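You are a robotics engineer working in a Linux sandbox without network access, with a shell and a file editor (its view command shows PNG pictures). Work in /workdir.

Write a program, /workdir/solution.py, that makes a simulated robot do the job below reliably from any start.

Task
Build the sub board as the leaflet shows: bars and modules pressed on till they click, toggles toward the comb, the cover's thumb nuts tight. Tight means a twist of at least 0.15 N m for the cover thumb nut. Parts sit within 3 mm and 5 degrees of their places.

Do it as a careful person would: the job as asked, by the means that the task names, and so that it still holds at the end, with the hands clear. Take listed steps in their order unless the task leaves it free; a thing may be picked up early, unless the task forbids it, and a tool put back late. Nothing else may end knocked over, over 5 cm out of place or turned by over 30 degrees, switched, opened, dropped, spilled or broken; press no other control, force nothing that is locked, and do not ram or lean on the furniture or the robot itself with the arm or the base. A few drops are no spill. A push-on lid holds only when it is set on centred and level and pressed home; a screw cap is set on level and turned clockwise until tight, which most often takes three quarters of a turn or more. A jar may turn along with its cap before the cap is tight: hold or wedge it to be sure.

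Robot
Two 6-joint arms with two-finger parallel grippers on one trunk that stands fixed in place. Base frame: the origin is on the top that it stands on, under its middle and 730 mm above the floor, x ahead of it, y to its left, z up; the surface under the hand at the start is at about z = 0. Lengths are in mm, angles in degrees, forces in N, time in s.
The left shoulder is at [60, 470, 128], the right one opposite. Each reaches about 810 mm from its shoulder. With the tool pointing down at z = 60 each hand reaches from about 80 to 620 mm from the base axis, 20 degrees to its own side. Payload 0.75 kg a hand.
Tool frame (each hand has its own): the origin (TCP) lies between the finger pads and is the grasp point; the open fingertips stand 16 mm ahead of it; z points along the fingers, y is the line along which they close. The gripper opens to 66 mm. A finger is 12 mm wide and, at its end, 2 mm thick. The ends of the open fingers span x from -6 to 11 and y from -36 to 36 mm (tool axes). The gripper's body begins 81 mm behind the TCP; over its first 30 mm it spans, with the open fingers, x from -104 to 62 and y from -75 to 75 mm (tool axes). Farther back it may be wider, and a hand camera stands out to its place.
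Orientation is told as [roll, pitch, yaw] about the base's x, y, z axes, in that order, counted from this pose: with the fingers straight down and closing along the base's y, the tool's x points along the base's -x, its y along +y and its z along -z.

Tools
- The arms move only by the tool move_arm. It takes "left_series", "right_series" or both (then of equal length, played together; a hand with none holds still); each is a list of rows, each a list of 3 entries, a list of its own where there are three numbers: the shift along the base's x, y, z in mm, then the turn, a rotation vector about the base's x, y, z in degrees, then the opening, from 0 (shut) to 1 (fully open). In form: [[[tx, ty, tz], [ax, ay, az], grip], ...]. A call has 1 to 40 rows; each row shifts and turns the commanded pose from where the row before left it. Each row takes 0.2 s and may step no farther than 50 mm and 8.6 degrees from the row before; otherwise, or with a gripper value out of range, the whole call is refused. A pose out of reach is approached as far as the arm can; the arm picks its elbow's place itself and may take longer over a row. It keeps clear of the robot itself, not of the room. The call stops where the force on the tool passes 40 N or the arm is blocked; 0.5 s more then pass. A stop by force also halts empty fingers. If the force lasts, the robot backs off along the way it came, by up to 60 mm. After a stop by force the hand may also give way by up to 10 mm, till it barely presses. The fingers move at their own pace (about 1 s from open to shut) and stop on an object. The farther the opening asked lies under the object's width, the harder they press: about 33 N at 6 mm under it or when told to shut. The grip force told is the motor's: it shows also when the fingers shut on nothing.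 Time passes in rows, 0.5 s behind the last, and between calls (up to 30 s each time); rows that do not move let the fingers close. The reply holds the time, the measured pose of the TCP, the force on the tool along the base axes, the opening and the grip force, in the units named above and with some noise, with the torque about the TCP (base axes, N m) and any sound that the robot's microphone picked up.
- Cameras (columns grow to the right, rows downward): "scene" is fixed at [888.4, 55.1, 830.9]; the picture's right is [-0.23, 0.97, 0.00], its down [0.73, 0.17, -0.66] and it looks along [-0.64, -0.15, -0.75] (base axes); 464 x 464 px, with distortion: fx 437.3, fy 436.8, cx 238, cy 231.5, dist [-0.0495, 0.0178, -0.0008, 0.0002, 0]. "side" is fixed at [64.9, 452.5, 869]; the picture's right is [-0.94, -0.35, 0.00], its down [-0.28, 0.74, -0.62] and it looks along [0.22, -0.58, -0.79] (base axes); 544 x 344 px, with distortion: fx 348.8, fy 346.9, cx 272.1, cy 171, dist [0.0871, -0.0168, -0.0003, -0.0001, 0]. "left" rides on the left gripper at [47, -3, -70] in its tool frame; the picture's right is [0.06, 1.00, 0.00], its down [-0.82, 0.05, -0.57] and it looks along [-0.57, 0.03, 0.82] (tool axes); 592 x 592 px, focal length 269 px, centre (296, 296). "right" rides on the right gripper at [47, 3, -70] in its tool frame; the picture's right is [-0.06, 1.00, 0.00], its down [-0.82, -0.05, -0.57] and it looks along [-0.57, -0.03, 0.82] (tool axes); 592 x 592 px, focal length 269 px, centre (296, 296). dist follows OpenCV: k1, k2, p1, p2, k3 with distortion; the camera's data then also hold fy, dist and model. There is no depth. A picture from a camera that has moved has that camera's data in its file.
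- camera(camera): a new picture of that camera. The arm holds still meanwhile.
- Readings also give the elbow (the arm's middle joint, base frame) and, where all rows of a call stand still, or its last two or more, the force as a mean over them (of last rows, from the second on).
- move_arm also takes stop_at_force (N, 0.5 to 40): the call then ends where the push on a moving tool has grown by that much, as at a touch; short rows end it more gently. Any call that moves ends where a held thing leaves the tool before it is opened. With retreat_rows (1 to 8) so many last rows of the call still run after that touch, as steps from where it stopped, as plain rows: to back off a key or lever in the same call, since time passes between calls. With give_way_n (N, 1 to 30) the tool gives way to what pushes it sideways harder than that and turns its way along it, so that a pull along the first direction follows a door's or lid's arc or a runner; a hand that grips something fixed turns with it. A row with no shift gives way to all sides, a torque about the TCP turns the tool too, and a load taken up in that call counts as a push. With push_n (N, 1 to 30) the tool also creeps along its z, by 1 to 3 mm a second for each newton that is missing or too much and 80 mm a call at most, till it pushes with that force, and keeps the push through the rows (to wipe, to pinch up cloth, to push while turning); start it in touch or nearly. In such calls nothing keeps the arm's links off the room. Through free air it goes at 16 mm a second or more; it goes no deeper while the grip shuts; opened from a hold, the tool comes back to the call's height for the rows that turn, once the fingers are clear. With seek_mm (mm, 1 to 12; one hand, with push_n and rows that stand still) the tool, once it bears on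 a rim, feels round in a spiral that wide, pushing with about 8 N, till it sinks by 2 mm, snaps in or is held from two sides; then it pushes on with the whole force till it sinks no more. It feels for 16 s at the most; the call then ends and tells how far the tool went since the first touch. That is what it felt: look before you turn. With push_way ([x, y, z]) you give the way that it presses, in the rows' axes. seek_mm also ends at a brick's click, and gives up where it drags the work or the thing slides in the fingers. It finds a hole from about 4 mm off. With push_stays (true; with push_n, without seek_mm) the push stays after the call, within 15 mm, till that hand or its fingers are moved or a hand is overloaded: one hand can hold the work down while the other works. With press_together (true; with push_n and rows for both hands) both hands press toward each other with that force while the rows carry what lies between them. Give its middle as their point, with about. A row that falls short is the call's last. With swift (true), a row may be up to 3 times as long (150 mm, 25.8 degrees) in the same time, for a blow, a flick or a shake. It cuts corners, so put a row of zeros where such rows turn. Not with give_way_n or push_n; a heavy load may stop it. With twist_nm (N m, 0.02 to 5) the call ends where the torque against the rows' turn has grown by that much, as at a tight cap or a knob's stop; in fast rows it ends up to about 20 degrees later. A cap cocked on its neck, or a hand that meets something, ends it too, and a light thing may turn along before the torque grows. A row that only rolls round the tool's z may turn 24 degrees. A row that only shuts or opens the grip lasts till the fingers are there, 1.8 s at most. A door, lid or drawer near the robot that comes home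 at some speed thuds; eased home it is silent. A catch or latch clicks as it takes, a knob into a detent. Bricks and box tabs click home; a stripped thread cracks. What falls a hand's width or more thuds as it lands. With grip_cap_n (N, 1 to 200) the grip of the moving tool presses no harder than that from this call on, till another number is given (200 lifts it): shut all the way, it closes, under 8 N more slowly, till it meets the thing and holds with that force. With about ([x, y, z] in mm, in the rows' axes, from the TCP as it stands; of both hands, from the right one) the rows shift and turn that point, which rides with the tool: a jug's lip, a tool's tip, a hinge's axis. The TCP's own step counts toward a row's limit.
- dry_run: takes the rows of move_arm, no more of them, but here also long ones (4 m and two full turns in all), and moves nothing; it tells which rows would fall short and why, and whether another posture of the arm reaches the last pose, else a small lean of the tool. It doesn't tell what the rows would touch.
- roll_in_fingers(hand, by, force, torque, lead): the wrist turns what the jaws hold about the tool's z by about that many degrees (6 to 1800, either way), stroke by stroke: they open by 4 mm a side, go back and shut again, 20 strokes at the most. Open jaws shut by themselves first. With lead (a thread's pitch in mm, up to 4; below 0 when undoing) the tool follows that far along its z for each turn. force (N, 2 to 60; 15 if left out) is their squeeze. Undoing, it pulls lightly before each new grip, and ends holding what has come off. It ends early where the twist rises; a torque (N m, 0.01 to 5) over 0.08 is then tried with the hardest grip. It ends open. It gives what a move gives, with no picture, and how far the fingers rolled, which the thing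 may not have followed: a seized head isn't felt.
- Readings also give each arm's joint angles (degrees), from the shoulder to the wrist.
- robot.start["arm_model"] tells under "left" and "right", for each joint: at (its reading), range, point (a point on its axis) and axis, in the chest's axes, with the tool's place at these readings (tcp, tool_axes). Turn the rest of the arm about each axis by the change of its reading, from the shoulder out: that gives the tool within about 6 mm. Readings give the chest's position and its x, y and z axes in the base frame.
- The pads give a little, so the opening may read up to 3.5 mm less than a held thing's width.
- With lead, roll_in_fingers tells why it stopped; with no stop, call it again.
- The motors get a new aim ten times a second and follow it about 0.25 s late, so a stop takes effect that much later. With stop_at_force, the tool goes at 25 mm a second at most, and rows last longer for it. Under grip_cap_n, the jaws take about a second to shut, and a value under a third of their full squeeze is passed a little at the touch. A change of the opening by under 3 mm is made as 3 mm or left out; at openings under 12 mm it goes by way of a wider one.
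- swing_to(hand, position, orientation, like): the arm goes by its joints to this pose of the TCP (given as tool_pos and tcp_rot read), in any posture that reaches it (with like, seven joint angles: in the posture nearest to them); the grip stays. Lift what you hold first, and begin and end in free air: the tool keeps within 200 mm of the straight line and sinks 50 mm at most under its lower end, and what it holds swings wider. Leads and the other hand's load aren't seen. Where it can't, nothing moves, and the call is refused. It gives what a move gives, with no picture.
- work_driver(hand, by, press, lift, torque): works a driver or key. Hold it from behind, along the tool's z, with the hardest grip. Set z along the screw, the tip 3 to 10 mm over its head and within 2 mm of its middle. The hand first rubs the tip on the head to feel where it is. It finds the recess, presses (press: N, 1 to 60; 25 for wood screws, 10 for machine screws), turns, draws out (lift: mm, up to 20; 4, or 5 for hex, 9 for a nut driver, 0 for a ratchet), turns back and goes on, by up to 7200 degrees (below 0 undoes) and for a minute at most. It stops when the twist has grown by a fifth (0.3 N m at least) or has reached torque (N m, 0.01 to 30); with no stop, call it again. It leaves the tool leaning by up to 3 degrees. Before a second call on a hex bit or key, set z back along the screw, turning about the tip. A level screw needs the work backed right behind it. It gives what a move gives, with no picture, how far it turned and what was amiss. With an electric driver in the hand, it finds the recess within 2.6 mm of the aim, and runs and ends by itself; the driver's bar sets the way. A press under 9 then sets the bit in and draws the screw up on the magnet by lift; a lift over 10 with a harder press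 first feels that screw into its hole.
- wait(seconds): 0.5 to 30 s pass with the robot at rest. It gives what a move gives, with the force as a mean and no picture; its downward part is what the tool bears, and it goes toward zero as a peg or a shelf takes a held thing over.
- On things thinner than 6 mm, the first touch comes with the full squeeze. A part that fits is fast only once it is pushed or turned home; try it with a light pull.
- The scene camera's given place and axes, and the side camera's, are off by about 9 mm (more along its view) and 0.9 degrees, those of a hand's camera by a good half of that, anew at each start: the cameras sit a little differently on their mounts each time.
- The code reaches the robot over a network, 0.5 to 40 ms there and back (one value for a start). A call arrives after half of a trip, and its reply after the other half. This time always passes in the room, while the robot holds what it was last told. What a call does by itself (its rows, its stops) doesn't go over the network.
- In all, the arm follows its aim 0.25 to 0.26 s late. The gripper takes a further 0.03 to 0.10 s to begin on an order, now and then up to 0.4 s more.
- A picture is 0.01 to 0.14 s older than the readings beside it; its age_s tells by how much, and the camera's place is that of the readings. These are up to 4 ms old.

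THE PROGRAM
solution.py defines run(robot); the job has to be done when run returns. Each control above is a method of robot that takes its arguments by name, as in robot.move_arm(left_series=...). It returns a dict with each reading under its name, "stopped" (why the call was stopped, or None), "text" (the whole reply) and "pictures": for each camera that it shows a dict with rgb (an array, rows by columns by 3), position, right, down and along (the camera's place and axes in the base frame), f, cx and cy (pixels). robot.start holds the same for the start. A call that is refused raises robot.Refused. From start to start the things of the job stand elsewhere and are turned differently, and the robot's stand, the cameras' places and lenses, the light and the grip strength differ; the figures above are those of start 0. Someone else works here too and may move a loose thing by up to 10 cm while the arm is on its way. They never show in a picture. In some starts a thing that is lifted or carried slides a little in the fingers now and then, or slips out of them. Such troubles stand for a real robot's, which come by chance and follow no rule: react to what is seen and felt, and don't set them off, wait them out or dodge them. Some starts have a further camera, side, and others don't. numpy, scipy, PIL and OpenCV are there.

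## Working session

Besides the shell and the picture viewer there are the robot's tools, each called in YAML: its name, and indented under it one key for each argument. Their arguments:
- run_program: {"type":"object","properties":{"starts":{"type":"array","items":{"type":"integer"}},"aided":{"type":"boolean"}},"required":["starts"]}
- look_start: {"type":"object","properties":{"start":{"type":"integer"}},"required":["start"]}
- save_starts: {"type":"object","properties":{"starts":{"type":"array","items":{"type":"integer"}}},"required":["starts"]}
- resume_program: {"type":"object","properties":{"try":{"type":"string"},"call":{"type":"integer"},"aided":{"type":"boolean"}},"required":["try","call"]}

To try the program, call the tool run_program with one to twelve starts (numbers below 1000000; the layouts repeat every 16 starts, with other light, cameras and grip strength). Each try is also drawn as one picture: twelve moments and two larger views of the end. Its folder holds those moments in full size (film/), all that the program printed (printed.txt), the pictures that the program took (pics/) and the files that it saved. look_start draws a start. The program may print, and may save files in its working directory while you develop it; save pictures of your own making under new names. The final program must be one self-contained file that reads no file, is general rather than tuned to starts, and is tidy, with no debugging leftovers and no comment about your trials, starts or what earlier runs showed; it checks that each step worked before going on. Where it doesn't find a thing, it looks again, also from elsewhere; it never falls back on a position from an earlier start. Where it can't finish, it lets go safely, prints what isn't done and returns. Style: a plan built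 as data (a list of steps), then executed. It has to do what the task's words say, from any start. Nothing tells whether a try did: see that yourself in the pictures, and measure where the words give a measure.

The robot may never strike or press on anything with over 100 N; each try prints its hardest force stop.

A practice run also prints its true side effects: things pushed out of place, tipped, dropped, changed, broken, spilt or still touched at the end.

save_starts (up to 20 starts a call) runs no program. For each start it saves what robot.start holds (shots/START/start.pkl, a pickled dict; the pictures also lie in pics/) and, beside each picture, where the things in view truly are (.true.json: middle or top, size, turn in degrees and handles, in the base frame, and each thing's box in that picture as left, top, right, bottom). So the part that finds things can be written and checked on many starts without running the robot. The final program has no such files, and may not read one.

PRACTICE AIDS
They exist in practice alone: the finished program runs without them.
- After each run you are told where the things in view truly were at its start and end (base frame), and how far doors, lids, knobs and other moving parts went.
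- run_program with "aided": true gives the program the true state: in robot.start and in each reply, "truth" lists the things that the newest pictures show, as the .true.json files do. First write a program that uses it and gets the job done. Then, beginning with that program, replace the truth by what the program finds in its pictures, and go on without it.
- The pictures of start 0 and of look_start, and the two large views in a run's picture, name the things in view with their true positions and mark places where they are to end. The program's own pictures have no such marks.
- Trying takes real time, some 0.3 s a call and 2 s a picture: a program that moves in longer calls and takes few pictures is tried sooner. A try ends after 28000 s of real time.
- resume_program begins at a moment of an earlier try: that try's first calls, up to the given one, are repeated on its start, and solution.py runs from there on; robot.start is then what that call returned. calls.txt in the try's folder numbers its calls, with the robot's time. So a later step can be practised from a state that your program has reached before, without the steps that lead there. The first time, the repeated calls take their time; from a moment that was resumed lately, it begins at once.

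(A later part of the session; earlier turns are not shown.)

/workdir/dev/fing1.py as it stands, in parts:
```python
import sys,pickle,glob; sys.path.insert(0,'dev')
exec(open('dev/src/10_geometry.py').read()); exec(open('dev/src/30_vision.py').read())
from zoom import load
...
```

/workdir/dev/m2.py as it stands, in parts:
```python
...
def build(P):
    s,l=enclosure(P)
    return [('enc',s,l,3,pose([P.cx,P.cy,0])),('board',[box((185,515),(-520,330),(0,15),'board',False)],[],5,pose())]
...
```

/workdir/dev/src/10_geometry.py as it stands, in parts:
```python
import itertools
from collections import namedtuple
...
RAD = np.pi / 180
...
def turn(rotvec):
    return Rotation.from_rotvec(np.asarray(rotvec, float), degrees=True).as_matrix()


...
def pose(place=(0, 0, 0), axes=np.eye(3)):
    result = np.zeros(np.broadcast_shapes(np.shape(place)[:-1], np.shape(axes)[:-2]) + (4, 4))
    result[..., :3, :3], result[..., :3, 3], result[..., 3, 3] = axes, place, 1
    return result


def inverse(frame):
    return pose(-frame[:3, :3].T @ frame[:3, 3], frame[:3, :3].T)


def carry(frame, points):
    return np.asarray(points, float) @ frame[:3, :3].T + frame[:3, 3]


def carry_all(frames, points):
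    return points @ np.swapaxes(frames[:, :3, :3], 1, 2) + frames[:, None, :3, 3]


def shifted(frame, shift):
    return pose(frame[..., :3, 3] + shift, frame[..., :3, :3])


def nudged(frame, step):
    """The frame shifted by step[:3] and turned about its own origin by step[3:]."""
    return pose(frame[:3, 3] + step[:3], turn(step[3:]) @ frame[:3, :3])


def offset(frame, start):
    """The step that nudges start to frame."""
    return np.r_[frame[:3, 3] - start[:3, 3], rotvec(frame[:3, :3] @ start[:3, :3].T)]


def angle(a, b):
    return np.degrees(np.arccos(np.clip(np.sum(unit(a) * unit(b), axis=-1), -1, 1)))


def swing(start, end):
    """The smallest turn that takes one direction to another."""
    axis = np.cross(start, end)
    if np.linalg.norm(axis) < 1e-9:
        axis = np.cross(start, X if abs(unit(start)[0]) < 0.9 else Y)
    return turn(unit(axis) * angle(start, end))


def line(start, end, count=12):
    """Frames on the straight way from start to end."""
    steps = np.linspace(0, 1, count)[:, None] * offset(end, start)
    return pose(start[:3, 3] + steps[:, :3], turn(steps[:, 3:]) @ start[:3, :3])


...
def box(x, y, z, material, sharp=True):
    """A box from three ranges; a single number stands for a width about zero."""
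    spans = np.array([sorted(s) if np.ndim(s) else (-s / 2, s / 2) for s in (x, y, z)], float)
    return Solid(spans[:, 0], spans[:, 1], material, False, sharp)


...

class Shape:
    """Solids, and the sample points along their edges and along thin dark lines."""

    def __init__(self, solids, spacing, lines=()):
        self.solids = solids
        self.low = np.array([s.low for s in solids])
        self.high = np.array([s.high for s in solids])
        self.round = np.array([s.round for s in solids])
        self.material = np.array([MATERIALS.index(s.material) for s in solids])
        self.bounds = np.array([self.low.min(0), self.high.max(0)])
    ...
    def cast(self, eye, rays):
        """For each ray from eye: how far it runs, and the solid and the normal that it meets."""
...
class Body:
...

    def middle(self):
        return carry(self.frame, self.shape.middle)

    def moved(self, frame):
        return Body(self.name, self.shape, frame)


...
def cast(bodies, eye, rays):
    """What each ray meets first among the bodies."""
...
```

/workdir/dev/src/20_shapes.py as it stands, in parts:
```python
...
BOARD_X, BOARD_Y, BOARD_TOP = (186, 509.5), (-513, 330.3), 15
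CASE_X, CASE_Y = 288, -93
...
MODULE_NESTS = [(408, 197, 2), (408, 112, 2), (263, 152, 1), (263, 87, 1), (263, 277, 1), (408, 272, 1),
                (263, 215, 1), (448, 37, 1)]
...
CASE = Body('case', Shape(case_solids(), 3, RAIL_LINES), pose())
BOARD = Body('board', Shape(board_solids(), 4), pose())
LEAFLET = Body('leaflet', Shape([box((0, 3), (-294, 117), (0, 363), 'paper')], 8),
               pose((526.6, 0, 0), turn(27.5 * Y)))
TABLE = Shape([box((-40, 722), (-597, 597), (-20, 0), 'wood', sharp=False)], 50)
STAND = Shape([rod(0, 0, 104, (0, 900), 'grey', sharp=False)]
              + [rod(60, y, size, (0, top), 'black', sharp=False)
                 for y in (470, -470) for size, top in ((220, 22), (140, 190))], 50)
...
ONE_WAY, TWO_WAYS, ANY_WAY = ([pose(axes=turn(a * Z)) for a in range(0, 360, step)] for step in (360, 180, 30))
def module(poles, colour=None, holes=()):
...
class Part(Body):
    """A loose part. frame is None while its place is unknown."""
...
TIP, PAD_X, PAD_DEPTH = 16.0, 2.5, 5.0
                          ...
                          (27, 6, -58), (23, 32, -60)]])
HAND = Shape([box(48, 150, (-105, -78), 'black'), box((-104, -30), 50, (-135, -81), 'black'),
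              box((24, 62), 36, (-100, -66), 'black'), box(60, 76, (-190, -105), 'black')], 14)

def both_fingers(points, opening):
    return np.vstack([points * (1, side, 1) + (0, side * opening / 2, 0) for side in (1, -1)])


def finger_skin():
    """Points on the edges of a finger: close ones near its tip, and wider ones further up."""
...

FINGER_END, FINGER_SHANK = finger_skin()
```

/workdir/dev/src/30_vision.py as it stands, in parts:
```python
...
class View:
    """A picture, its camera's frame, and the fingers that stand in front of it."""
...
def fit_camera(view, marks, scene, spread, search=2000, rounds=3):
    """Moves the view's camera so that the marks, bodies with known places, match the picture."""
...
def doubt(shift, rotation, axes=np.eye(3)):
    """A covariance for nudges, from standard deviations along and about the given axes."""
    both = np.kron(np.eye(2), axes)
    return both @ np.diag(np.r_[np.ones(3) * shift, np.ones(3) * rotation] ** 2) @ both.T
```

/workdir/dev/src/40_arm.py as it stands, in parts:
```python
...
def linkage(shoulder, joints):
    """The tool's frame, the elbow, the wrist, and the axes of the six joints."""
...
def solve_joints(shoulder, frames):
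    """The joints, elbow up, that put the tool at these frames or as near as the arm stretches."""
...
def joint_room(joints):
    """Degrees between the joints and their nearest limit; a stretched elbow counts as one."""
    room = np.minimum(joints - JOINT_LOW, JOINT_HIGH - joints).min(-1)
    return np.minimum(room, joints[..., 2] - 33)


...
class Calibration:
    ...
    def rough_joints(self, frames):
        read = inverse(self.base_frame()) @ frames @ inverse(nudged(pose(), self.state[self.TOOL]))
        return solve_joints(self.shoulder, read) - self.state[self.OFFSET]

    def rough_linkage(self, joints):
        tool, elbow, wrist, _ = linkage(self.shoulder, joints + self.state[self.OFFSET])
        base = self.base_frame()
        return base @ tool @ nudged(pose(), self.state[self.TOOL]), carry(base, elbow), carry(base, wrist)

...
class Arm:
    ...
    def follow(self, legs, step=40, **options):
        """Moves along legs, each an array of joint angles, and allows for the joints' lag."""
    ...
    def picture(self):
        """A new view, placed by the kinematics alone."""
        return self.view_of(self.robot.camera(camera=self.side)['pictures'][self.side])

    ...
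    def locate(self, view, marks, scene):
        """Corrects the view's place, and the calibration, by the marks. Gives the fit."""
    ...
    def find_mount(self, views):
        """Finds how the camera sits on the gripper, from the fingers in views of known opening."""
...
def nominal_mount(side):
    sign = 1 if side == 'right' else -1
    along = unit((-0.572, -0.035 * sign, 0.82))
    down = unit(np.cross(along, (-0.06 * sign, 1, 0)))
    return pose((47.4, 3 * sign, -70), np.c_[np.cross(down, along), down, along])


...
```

```bash
cd /workdir/dev; python3 - <<'E'
s=open('src/20_shapes.py').read()
a=s.index("HAND = Shape("); b=s.index("def both_fingers")
s=s[:a]+'''HAND_BOXES = [box(48, 150, (-105, -78), 'black'), box((-104, -30), 50, (-135, -81), 'black'),
              box((24, 62), 36, (-100, -66), 'black'), box(60, 76, (-190, -105), 'black')]


'''+s[b:]
s=s.replace("FINGER_END, FINGER_SHANK = finger_skin()","FINGER_END, FINGER_SHANK = finger_skin()\nHAND_SKIN = np.vstack([lattice(solid, 18) for solid in HAND_BOXES])")
open('src/20_shapes.py','w').write(s)
s=open('src/10_geometry.py').read()
s=s.replace('''class Shape:
''','''def lattice(solid, spacing):
    """Points all over the faces of a solid's box."""
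    ticks = [np.linspace(a, b, int(np.ceil((b - a) / spacing)) + 1) for a, b in zip(solid.low, solid.high)]
    points = np.array(list(itertools.product(*ticks)))
    return points[(np.isclose(points, solid.low) | np.isclose(points, solid.high)).any(1)]


class Shape:
''')
s=s.replace('''    def middle(self):
        return carry(self.frame, self.shape.middle)
''','''    def middle(self):
        return carry(self.frame, self.shape.middle)

    def corners(self):
        return carry(self.frame, list(itertools.product(*self.shape.bounds.T)))
''')
open('src/10_geometry.py','w').write(s)
E
cat > src/50_plan.py <<'E'
# ----------------------------------------------------------------------------------------------
# Room to move: a map of heights, ways through the air, and routes of grasps
# ----------------------------------------------------------------------------------------------
@functools.lru_cache(maxsize=96)
def outline_heights(shape, frame_bytes):
    """The corner and the heights, mm by mm, of a shape seen from above."""
    body = Body('', shape, np.frombuffer(frame_bytes).reshape(4, 4))
    corners = body.corners()
    low, high = np.floor(corners.min(0)[:2]).astype(int), np.ceil(corners.max(0)[:2]).astype(int)
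    xs, ys = np.arange(low[0], high[0] + 1.0), np.arange(low[1], high[1] + 1.0)
    eye = np.r_[(low + high) / 2 + 0.01, 1e5]
    heights = np.empty((len(xs), len(ys)), np.float32)
    for first in range(0, len(xs), 50):
        x, y = np.meshgrid(xs[first:first + 50], ys, indexing='ij')
        rays = (np.c_[x.ravel(), y.ravel(), np.zeros(x.size)] - eye) / eye[2]
        heights[first:first + 50] = np.maximum(eye[2] - cast([body], eye, rays).depth, -500).reshape(x.shape)
    return low, heights


class Relief:
    """The heights of the table and of the bodies on it."""

    def __init__(self, bodies, low=(-120, -800), high=(840, 720)):
        self.low = np.array(low, int)
        self.heights = np.zeros(np.array(high, int) - self.low, np.float32)
        for body in bodies:
            corner, patch = outline_heights(body.shape, body.frame.tobytes())
            first = np.maximum(corner - self.low, 0)
            last = np.minimum(corner - self.low + patch.shape, self.heights.shape)
            if np.all(last > first):
                here = self.heights[first[0]:last[0], first[1]:last[1]]
                skip = first - (corner - self.low)
                np.maximum(here, patch[skip[0]:skip[0] + len(here), skip[1]:skip[1] + here.shape[1]], out=here)
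        self.maps = {}

    def grown(self, radius):
        """The cell size and the map in which each height spreads by radius."""
        if radius not in self.maps:
            cell = 1 if radius < 8 else 4
            heights = cv2.dilate(self.heights, np.ones((cell, cell), np.uint8), anchor=(0, 0))[::cell, ::cell]
            span = np.arange(-(radius // cell), radius // cell + 1)
            disc = (np.hypot(*np.meshgrid(span, span)) <= radius / cell + 0.3).astype(np.uint8)
            self.maps[radius] = cell, cv2.dilate(np.ascontiguousarray(heights), disc)
        return self.maps[radius]

    def under(self, points, radius=0):
        cell, heights = self.grown(radius)
        index = np.clip(((points[..., :2] - self.low + 0.5) / cell).astype(int), 0, np.array(heights.shape) - 1)
        return heights[index[..., 0], index[..., 1]]

    def gap(self, points, radius):
        """For each set of points, its least height over whatever stands within radius."""
        return (points[..., 2] - self.under(points, radius)).min(-1)

    def hand_gap(self, tools, openings, radii=(2, 5, 12)):
        """The height that the gripper has to spare at each of these tool frames."""
        gap = self.gap(carry_all(tools, HAND_SKIN), radii[2]) - 6
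        for points, radius, margin in ((FINGER_END, radii[0], 0.3), (FINGER_SHANK, radii[1], 2)):
            for side in (1, -1):
                aside = tools[:, None, :3, 1] * (side * np.reshape(openings, (-1, 1, 1)) / 2)
                gap = np.minimum(gap, self.gap(carry_all(tools, points * (1, side, 1)) + aside, radius) - margin)
        return gap

    def arm_gap(self, elbows, wrists):
        share = np.linspace(0, 0.8, 7)[:, None]
        return self.gap(wrists[:, None] + share * (elbows - wrists)[:, None], 44) - 40


def raised(arm, joints, height):
    """The joint angles of a way straight up, as far as the arm reaches, till the tool is at height."""
    tool = arm.calibration.rough_linkage(joints)[0]
    read = linkage(arm.shoulder, joints)[0]
    path = solve_joints(arm.shoulder, line(read, shifted(read, max(height - tool[2, 3], 0) * Z), 16))
    good = np.cumprod(joint_room(path) > min(joint_room(joints) - 1, -2)).astype(bool)
    return np.vstack([joints, path[good][1:]])


def air_way(arm, end, relief, load):
    """Legs from where the arm is to the joint angles end: up, across and down. load rides with the tool."""
    best = None
    for height in range(40, 361, 20):
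        up, down = raised(arm, arm.joints, height), raised(arm, end, height)[::-1]
        across = np.linspace(up[-1], down[0], 12 + int(np.abs(down[0] - up[-1]).max() / 2))
        tools, elbows, wrists = arm.calibration.rough_linkage(across)
        gap = min(relief.hand_gap(tools, arm.opening, (12, 12, 24)).min(), relief.arm_gap(elbows, wrists).min())
        if load is not None:
            gap = min(gap, relief.gap(carry_all(tools, load), 12).min())
        legs = [leg for leg in (up, across, down) if np.abs(leg[-1] - leg[0]).max() > 0.02]
        if best is None or gap > best[0] + 1:
            best = gap, legs
        if gap > 22:
            break
    return best


Grasps = namedtuple('Grasps', 'frames widths costs groups pinches')
Leg = namedtuple('Leg', 'arm grasp width pinch target')
APPROACH_GAP = 5.0
LEG_COST = 10.0


def list_grasps(kind):
    """Every tool frame, in the part's frame, that takes one of its pinches. Twins share a group."""
    rows = []
    for number, pinch in enumerate(kind.pinches):
        first = -Z if abs(pinch.axis[2]) < 0.5 else X
        for group, (degrees, side) in enumerate(itertools.product(range(0, 360, 15), (1, -1))):
            along, across = turn(degrees * pinch.axis) @ first, side * pinch.axis
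            pad = (0 if kind.twins is ANY_WAY and degrees == 0 else PAD_X, 0, TIP - PAD_DEPTH)
            frame = pose(pinch.point, np.c_[np.cross(across, along), across, along]) @ inverse(pose(pad))
            rows += [(twin @ frame, pinch.width, pinch.cost, 48 * number + group, number) for twin in kind.twins]
    return Grasps(*[np.array(column) for column in zip(*rows)])


def resting(kind, down, place=(0, 0, 0), yaw=0.0):
    """The frame of a part that rests with this direction down, its middle over place."""
    axes = turn(yaw * Z) @ swing(down, -Z)
    middle = axes @ kind.shape.middle
    return pose(np.array(place, float) - (middle[0], middle[1], (kind.shape.points @ axes[2]).min()), axes)


def open_grasps(kind, grasps, frame):
    """The grasps whose fingers can come straight down beside the part as it lies."""
    tools = frame @ grasps.frames
    rows = np.flatnonzero((angle(tools[:, :3, 2], -Z) < 66) & (np.abs(tools[:, 2, 1]) < 0.36))
    if len(rows):
        lifted = shifted(frame, 300 * Z - frame[:3, 3])
        own = Relief([Body('', kind.shape, lifted)], (-200, -200), (200, 200))
        wide = grasps.widths[rows] + 2 * APPROACH_GAP
        rows = rows[own.hand_gap(lifted @ grasps.frames[rows], wide, (1, 3, 12)) > 0]
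    return rows


def grasp_costs(arm, relief, tools, widths, final=False):
    """How awkward each tool frame is for the arm: infinite where it cannot be."""
    joints = arm.calibration.rough_joints(tools)
    room = np.minimum(joint_room(joints), joint_room(arm.calibration.rough_joints(shifted(tools, 35 * Z))))
    cost = np.full(len(tools), np.inf)
    rows = np.flatnonzero(room > 2)
    if len(rows):
        tools, widths = tools[rows], widths[rows]
        wide = widths + (6 if final else 2 * APPROACH_GAP)
        free = np.minimum(relief.hand_gap(tools, wide, (0, 2, 12) if final else (2, 5, 12)),
                          relief.arm_gap(*arm.calibration.rough_linkage(joints[rows])[1:])) > 0
        rows, tools, wide = rows[free], tools[free], wide[free]
    if len(rows):
        tilt = angle(tools[:, :3, 2], -Z)
        cost[rows] = ((tilt / (7.5 if final else 40)) ** 2 + 3 * (tools[:, 2, 1] / 0.2) ** 2
                      + 4 * np.exp(-room[rows] / 8) + np.abs(joints[rows, 5]) / 150 + np.abs(joints[rows, 3]) / 90
                      + 3 * (relief.hand_gap(tools, wide, (4, 12, 24)) < 0))
    return cost


def free_spots(relief, radius, area, count=12):
    """Level, open places on the table or the board, well apart, the roomiest first."""
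    x, y = np.meshgrid(np.arange(area[0][0], area[0][1], 10.0), np.arange(area[1][0], area[1][1], 10.0))
    spots = np.c_[x.ravel(), y.ravel(), np.zeros(x.size)]
    spots[:, 2] = relief.under(spots)
    reach = int(radius) + 6
    inside = np.minimum(spots[:, :2] - (BOARD_X[0], BOARD_Y[0]), (BOARD_X[1], BOARD_Y[1]) - spots[:, :2]).min(1)
    level = np.where(inside > 0, (inside > reach) & (np.abs(spots[:, 2] - BOARD_TOP) < 0.5), spots[:, 2] < 0.5)
    spots = spots[level & (relief.under(spots, reach) < spots[:, 2] + 0.5)]
    crowding = sum(np.minimum(relief.under(spots, reach + more) - spots[:, 2], 60) for more in (12, 32, 60, 92))
    chosen = []
    for spot in spots[np.argsort(crowding, kind='stable')]:
        if len(chosen) < count and all(np.linalg.norm(spot - other) > 75 for other in chosen):
            chosen.append(spot)
    return chosen


def plan_route(part, goal, arms, relief, area, barred=()):
    """The cheapest chain of grasps and set-downs that brings the part to its goal; its first leg, and cost."""
    kind, grasps = part.kind, list_grasps(part.kind)
    groups = grasps.groups.max() + 1

    def costs(frames, rows, final=False):
        """For each frame, arm and group of grasps: the least cost, and the grasp that has it."""
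        table, choice = np.full((len(frames), len(arms), groups), np.inf), np.zeros((len(frames), len(arms), groups), int)
        tools = (frames[:, None] @ grasps.frames[rows]).reshape(-1, 4, 4)
        for a, arm in enumerate(arms):
            cost = grasp_costs(arm, relief, tools, np.tile(grasps.widths[rows], len(frames)), final)
            cost = cost.reshape(len(frames), -1) + grasps.costs[rows] / 2
            for column, row in enumerate(rows):
                better = cost[:, column] < table[:, a, grasps.groups[row]]
                table[better, a, grasps.groups[row]] = cost[better, column]
                choice[better, a, grasps.groups[row]] = row
        return table.reshape(len(frames), -1), choice.reshape(len(frames), -1)

    start, start_choice = costs(part.frame[None], open_grasps(kind, grasps, part.frame))
    for side, tool in barred:
        alike = np.abs(part.frame @ grasps.frames[start_choice[0]] - tool)[:, :3, :3].max((1, 2)) < 0.2
        start[0, alike & np.repeat([arm.side == side for arm in arms], groups)] += 6
    rows = open_grasps(kind, grasps, goal)
    finish, finish_choice = costs(goal[None], rows[grasps.pinches[rows] == 0], True)
    frames, table, choice, extra = [goal], finish, finish_choice, [0.0]
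    if (start + finish).min() > LEG_COST:
        spots = free_spots(relief, np.hypot(*(kind.shape.bounds[1] - kind.shape.middle)[:2]), area)
        for down, cost in kind.rests:
            if cost is not None and spots:
                yaws = (0,) if kind.twins is ANY_WAY and down[2] else range(0, 360, 30)
                places = np.array([resting(kind, down, spot, yaw) for spot in spots for yaw in yaws])
                more = costs(places, open_grasps(kind, grasps, places[0]))
                frames, extra = frames + list(places), extra + [cost] * len(places)
                table, choice = np.vstack([table, more[0]]), np.vstack([choice, more[1]])
    to_go = np.r_[0, np.full(len(frames) - 1, np.inf)]
    for _ in range(4):
        holding = (table + to_go[:, None]).min(0) + LEG_COST
        to_go[1:] = np.minimum(to_go, (table + holding).min(1) + extra)[1:]
    totals = start + table + to_go[:, None] + LEG_COST
    place, column = np.unravel_index(totals.argmin(), totals.shape)
    if not np.isfinite(totals[place, column]):
        return None, np.inf
    taken, left = start_choice[0, column], choice[place, column]
    target = frames[place] @ grasps.frames[left] @ inverse(grasps.frames[taken])
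    leg = Leg(arms[column // groups], grasps.frames[taken], grasps.widths[taken], grasps.pinches[taken], target)
    return leg._replace(target=(target, place == 0)), totals[place, column]
E
sed -i 's/^import itertools/import functools\nimport itertools/' src/10_geometry.py
cat > src/60_bench.py <<'E'
# ----------------------------------------------------------------------------------------------
# The bench: both arms, and what is known of the things between them
# ----------------------------------------------------------------------------------------------
class Trouble(Exception):
    pass


def upright(x, y, z, yaw=0.0, pitch=0.0):
    return pose((x, y, z), turn(yaw * Z) @ turn(pitch * Y) @ FINGERS_DOWN)


PARKING = {'left': upright(260, 400, 260), 'right': upright(300, -480, 260)}
SURVEY = {'left': [upright(240, 130, 190, -20), upright(400, 180, 190), upright(300, 280, 180, -60)],
          'right': [upright(260, -100, 190), upright(410, -110, 170, 20, 8), upright(370, -380, 200, 0, 8),
                    upright(210, -500, 170, -20, 8), upright(190, -280, 170, 20, 8)]}


class Bench:
    def __init__(self, robot, parts):
        self.robot, self.parts = robot, parts
        self.leaflet = LEAFLET.moved(LEAFLET.frame)
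        base = self.place_overview(robot.start['pictures']['scene'])
        self.arms = {side: Arm(robot, side, base) for side in ('left', 'right')}
        self.table, self.stand = Body('table', TABLE, base), Body('stand', STAND, base)
        for side, arm in self.arms.items():
            arm.find_mount([(View(robot.start['pictures'][side], None), arm.opening)])

    def nested(self):
        return [part.moved(part.nest) for part in self.parts if part.nest is not None]

    def place_overview(self, picture):
        """Finds the kit in the fixed camera's picture. Gives the robot's base in the kit's frame."""
        given = pose(picture['position'], np.c_[picture['right'], picture['down'], picture['along']])
        view, marks = View(picture, given), [CASE, BOARD] + self.nested()
        spread, fits = doubt((9, 9, 16), 0.9, given[:3, :3]), []
        for shift in (0, -45, 45, -90, 90):
            view.frame = shifted(given, shift * Y)
            fits.append((fit_camera(view, marks, marks, spread + doubt((8, 16, 0), 0), 3000, 4).score, view.frame))
        self.overview = max(fits, key=lambda fit: fit[0])[1]
        centre = pose((CASE_X, CASE_Y, BOARD_TOP))
        lever = np.eye(6)
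        lever[:3, 3:] = RAD * np.cross(np.eye(3), centre[:3, 3] - given[:3, 3]).T
        slide = doubt((10, 60, 0), (0, 0, 0.5))
        step = slide @ np.linalg.solve(slide + lever @ spread @ lever.T,
                                       offset(self.overview @ inverse(given) @ centre, centre))
        return nudged(centre, step) @ inverse(centre)

    def bodies(self, without=None):
        parts = [part for part in self.parts if part.frame is not None and part is not without]
        return [CASE, BOARD, self.leaflet, self.stand] + parts

    def relief(self, without=None):
        return Relief([body for body in self.bodies(without) if all(body is not a.held for a in self.arms.values())])

    def travel(self, arm, goal):
        """Takes the arm through the air to the tool frame goal."""
        load = None if arm.held is None else carry(arm.in_hand, arm.held.shape.points[::3])
        gap, legs = air_way(arm, arm.calibration.joints(goal), self.relief(), load)
        return not legs or arm.follow(legs)

    def park(self, arm):
        if not arm.parked:
            self.travel(arm, PARKING[arm.side])
            arm.parked = True
E
cat > debug.py <<'E'

# ======================= DEV ONLY =======================
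import pickle, traceback, time
np.set_printoptions(precision=2, suppress=True, linewidth=200)
class Recorder:
    def __init__(s, robot):
        s._r = robot; s.start = robot.start; s.Refused = robot.Refused; s.log = [('start', {}, s._pack(robot.start))]
    def _pack(s, r):
        r = dict(r); r['pictures'] = {k: dict(p, rgb=cv2.imencode('.jpg', np.asarray(p['rgb']), [1, 98, cv2.IMWRITE_JPEG_SAMPLING_FACTOR, cv2.IMWRITE_JPEG_SAMPLING_FACTOR_444])[1]) for k, p in r.get('pictures', {}).items()}
        return r
    def __getattr__(s, name):
        def f(**kw):
            r = getattr(s._r, name)(**kw); s.log.append((name, kw, s._pack(r))); return r
        return f
REC = None
_LOG = []
def dbg(*a):
    _LOG.append(f'[{len(REC.log) - 1 if REC else 0}] ' + ' '.join(f'{x:.2f}' if isinstance(x, (float, np.floating)) else str(x) for x in a))
def run(robot):
    global REC
    REC = Recorder(robot); t = time.process_time()
    try: main(REC)
    except Exception: dbg(traceback.format_exc()); print(traceback.format_exc()[-600:])
    finally:
        dbg('cpu', time.process_time() - t)
        pickle.dump(REC.log, open('replay.pkl', 'wb')); open('log.txt', 'w').write('\n'.join(_LOG) + '\n')
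E
cat > x1.py <<'E'
def main(robot):
    spec=[(2,'red',[]),(2,'black',[-9]),(1,'yellow',[0]),(1,'blue',[0]),(1,'blue',[0]),(1,'orange',[0]),(1,'green',[0]),(1,None,[])]
    parts=[Part(str(i),module(*s),(x,y,15)) for i,(s,(x,y,_)) in enumerate(zip(spec,MODULE_NESTS))]
    b=Bench(robot,parts); out=[]
    dbg('base',offset(b.stand.frame,pose()))
    for side in ('left','right'):
        arm=b.arms[side]; dbg('mount',offset(arm.mount,nominal_mount(side)))
        if side=='left' and b.arms['right'].tool()[1,3]>-300: b.park(b.arms['right'])
        for T in SURVEY[side]:
            b.travel(arm,T); v=arm.picture(); F=v.frame; marks=[CASE,BOARD]+b.nested()
            fit=arm.locate(v,marks,marks); dbg(side,v.located,fit.score,fit.support,offset(v.frame,F),'miss',offset(arm.tool(),T))
            out.append((side,len(robot.log)-1,v.frame,v.blinds,v.located,arm.joints))
        dbg(arm.calibration.state.reshape(5,6)); b.park(arm)
    robot.camera(camera='scene'); out.append(('scene',len(robot.log)-1,b.overview,(),True,None))
    pickle.dump((out,b.stand.frame),open('views.pkl','wb'))
E
cat > build.sh <<'E'
#!/bin/bash
# build.sh [experiment.py]: dev build with recorder; build.sh final: the plain program
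cd /workdir/dev
join() { first=1; for f in "$@"; do [ $first = 1 ] || printf '\n\n'; first=0; cat $f; done; }
if [ "$1" = final ]; then join src/*.py > ../solution.py
else (join src/*.py; echo; echo "main = globals().get('run')"; cat debug.py; [ -f hooks.py ] && cat hooks.py; [ -n "$1" ] && cat "$@") > ../solution.py; fi
cd ..; python3 -c "import solution" && wc -l solution.py
E
chmod +x build.sh; ./build.sh x1.py
```

```text
1326 solution.py
```

run_program:
  starts: [106]
  aided: true

```text
start 106: the program ran to its end; ended at 31 s after 20 calls; force stops 0; side effects: none; picture: runs/009_start106/film.png
truly, at the start (base frame, mm): comb busbar middle [426.0, -130.0, 22.0], turned 97.0 degrees; cable entry middle [127.0, -164.0, 12.0], turned 62.0 degrees; cable entry middle [132.0, -330.0, 12.0], turned -137.0 degrees; cable entry middle [228.0, -435.0, 27.0], turned -144.0 degrees; sub board cover middle [408.0, -323.0, 43.0], turned -90.0 degrees; main switch middle [339.0, 212.0, 55.0], turned 0.0 degrees; earth leakage breaker middle [474.0, 163.0, 33.0], turned 83.0 degrees; twenty five amp breaker middle [263.0, 202.0, 55.0], turned -90.0 degrees; twenty amp breaker middle [263.0, 327.0, 55.0], turned -90.0 degrees; twenty amp breaker middle [263.0, 137.0, 55.0], turned -90.0 degrees; ten amp breaker middle [408.0, 322.0, 55.0], turned -90.0 degrees; six amp breaker middle [263.0, 265.0, 55.0], turned -90.0 degrees; blank module middle [448.0, 87.0, 51.0], turned -90.0 degrees; earth bar middle [483.0, -106.0, 28.0], turned -90.0 degrees; neutral bar middle [417.0, -16.0, 22.0], turned -115.0 degrees; cover thumb nut middle [163.0, -249.0, 9.0], turned 10.0 degrees
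truly, at the end (base frame, mm): comb busbar middle [426.0, -130.0, 22.0], turned 97.0 degrees; cable entry middle [127.0, -164.0, 12.0], turned 62.0 degrees; cable entry middle [132.0, -330.0, 12.0], turned -137.0 degrees; cable entry middle [228.0, -435.0, 27.0], turned -144.0 degrees; sub board cover middle [408.0, -323.0, 43.0], turned -90.0 degrees; main switch middle [339.0, 212.0, 55.0], turned 0.0 degrees; earth leakage breaker middle [474.0, 163.0, 33.0], turned 83.0 degrees; twenty five amp breaker middle [263.0, 202.0, 55.0], turned -90.0 degrees; twenty amp breaker middle [263.0, 327.0, 55.0], turned -90.0 degrees; twenty amp breaker middle [263.0, 137.0, 55.0], turned -90.0 degrees; ten amp breaker middle [408.0, 322.0, 55.0], turned -90.0 degrees; six amp breaker middle [263.0, 265.0, 55.0], turned -90.0 degrees; blank module middle [448.0, 87.0, 51.0], turned -90.0 degrees; earth bar middle [483.0, -106.0, 28.0], turned -90.0 degrees; neutral bar middle [417.0, -16.0, 22.0], turned -115.0 degrees; cover thumb nut middle [163.0, -249.0, 9.0], turned 10.0 degrees
```

```bash
cd /workdir; cat runs/009_start106/log.txt; ls -la runs/009_start106
```

```text
[0] base [ -6.72 -55.49   0.     0.     0.    -0.12]
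[0] mount [-4.73  2.36  8.   -0.19 -0.14 -0.03]
[3] left True 0.65 1387.17 [ 8.56  9.78  0.38  0.77  1.6  -0.94] miss [ 8.43  9.32 -4.26  0.89  1.67 -0.56]
[5] left True 0.45 918.74 [ 0.58  0.5   0.51 -0.23  0.02 -0.03] miss [ 0.69  1.65  2.17  0.11  0.21 -0.51]
[7] left True 0.60 1145.48 [ 0.48  0.04  0.49 -0.03  0.11 -0.01] miss [ 0.51 -1.55 -0.1   0.04 -0.61 -0.18]
[7] [[ 0.59  0.27 -0.02 -0.89  1.3   1.3 ]
 [ 0.   -0.02 -0.01  0.01 -0.01  0.  ]
 [ 7.73  6.79  0.86 -0.04  0.01 -0.2 ]
 [-0.13  0.19 -0.13  0.07  0.03  0.15]
 [ 0.1   0.02  0.17 -0.03  0.04 -0.01]]
[8] mount [ 4.32 -2.15 -4.31 -0.5  -0.42  0.31]
[10] right True 0.65 414.96 [14.64 -0.24 -0.7  -3.4   0.44  0.34] miss [14.98 -6.86 -0.35 -3.39  0.37  0.5 ]
[12] right False 0.13 399.46 [0. 0. 0. 0. 0. 0.] miss [ 0.13 -2.68  2.78  0.57 -0.52 -0.26]
[14] right True 0.68 327.30 [ 5.12  4.28  4.29  0.43 -0.68  0.08] miss [13.82  6.56 12.22  0.89 -2.3  -0.1 ]
[16] right False 0.37 131.95 [0. 0. 0. 0. 0. 0.] miss [ 1.22 -1.53  1.78  0.05 -0.49  0.26]
[18] right True 0.67 453.89 [-0.67 -0.01 -4.68 -0.52  0.5   0.18] miss [ 2.18  7.36 -1.46  0.51  0.24 -0.04]
[18] [[-0.2   0.03  0.3  -0.12  2.47  0.14]
 [ 0.   -0.02 -0.11 -0.46 -0.03  0.  ]
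 [16.45 -1.11 -1.59 -0.61 -0.48  0.89]
 [-0.27  0.33  0.53  0.13 -0.1   0.02]
 [-0.59 -0.19 -1.35 -0.05  0.15  0.16]]
[20] cpu 5.62
total 3568
drwxr-xr-x  4 agent agent    4096 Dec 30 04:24 .
drwxr-xr-x 10 agent agent    4096 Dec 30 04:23 ..
-rw-r--r--  1 agent agent     348 Jan  1  1970 calls.txt
drwxr-xr-x  2 agent agent    4096 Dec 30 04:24 film
-rw-r--r--  1 agent agent  970534 Jan  1  1970 film.png
-rw-r--r--  1 agent agent    1398 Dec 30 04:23 log.txt
drwxr-xr-x  2 agent agent    4096 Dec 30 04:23 pics
-rw-r--r--  1 agent agent       0 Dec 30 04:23 printed.txt
-rw-r--r--  1 agent agent 2568424 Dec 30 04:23 replay.pkl
-rw-r--r--  1 agent agent   66661 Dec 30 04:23 solution.py
-rw-r--r--  1 agent agent   14295 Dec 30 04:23 views.pkl
```

```bash
cd /workdir; ls; ls dev dev/src runs | head -100; wc -l dev/src/*
```

```text
dev
pics
runs
shots
solution.py
start0
truth_all.txt
v
dev:
an3.py
an5.py
ba.py
base.py
build.sh
cams0.pkl
cams1.pkl
cams2.pkl
cams3.pkl
cams4.pkl
cams5.pkl
cams6.pkl
debug.py
e1.py
e2.py
e3.py
e4.py
e5.py
fing0.py
fing1.py
g1.py
k1.py
k2.py
kin0.py
lib.py
m1.py
m2.py
m3.py
m4.py
m5.py
m6.py
m7.py
m8.py
m9.py
mont.py
old_geometry.py
old_vision.py
scene0.pkl
src
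t1.py
x1.py
zoom.py

dev/src:
10_geometry.py
20_shapes.py
30_vision.py
40_arm.py
50_plan.py
60_bench.py

runs:
002_start14
003_start0
004_start0
005_start0
006_start8
007_start3
008_start3
009_start106
  255 dev/src/10_geometry.py
  170 dev/src/20_shapes.py
  263 dev/src/30_vision.py
  305 dev/src/40_arm.py
  216 dev/src/50_plan.py
   64 dev/src/60_bench.py
 1273 total
```

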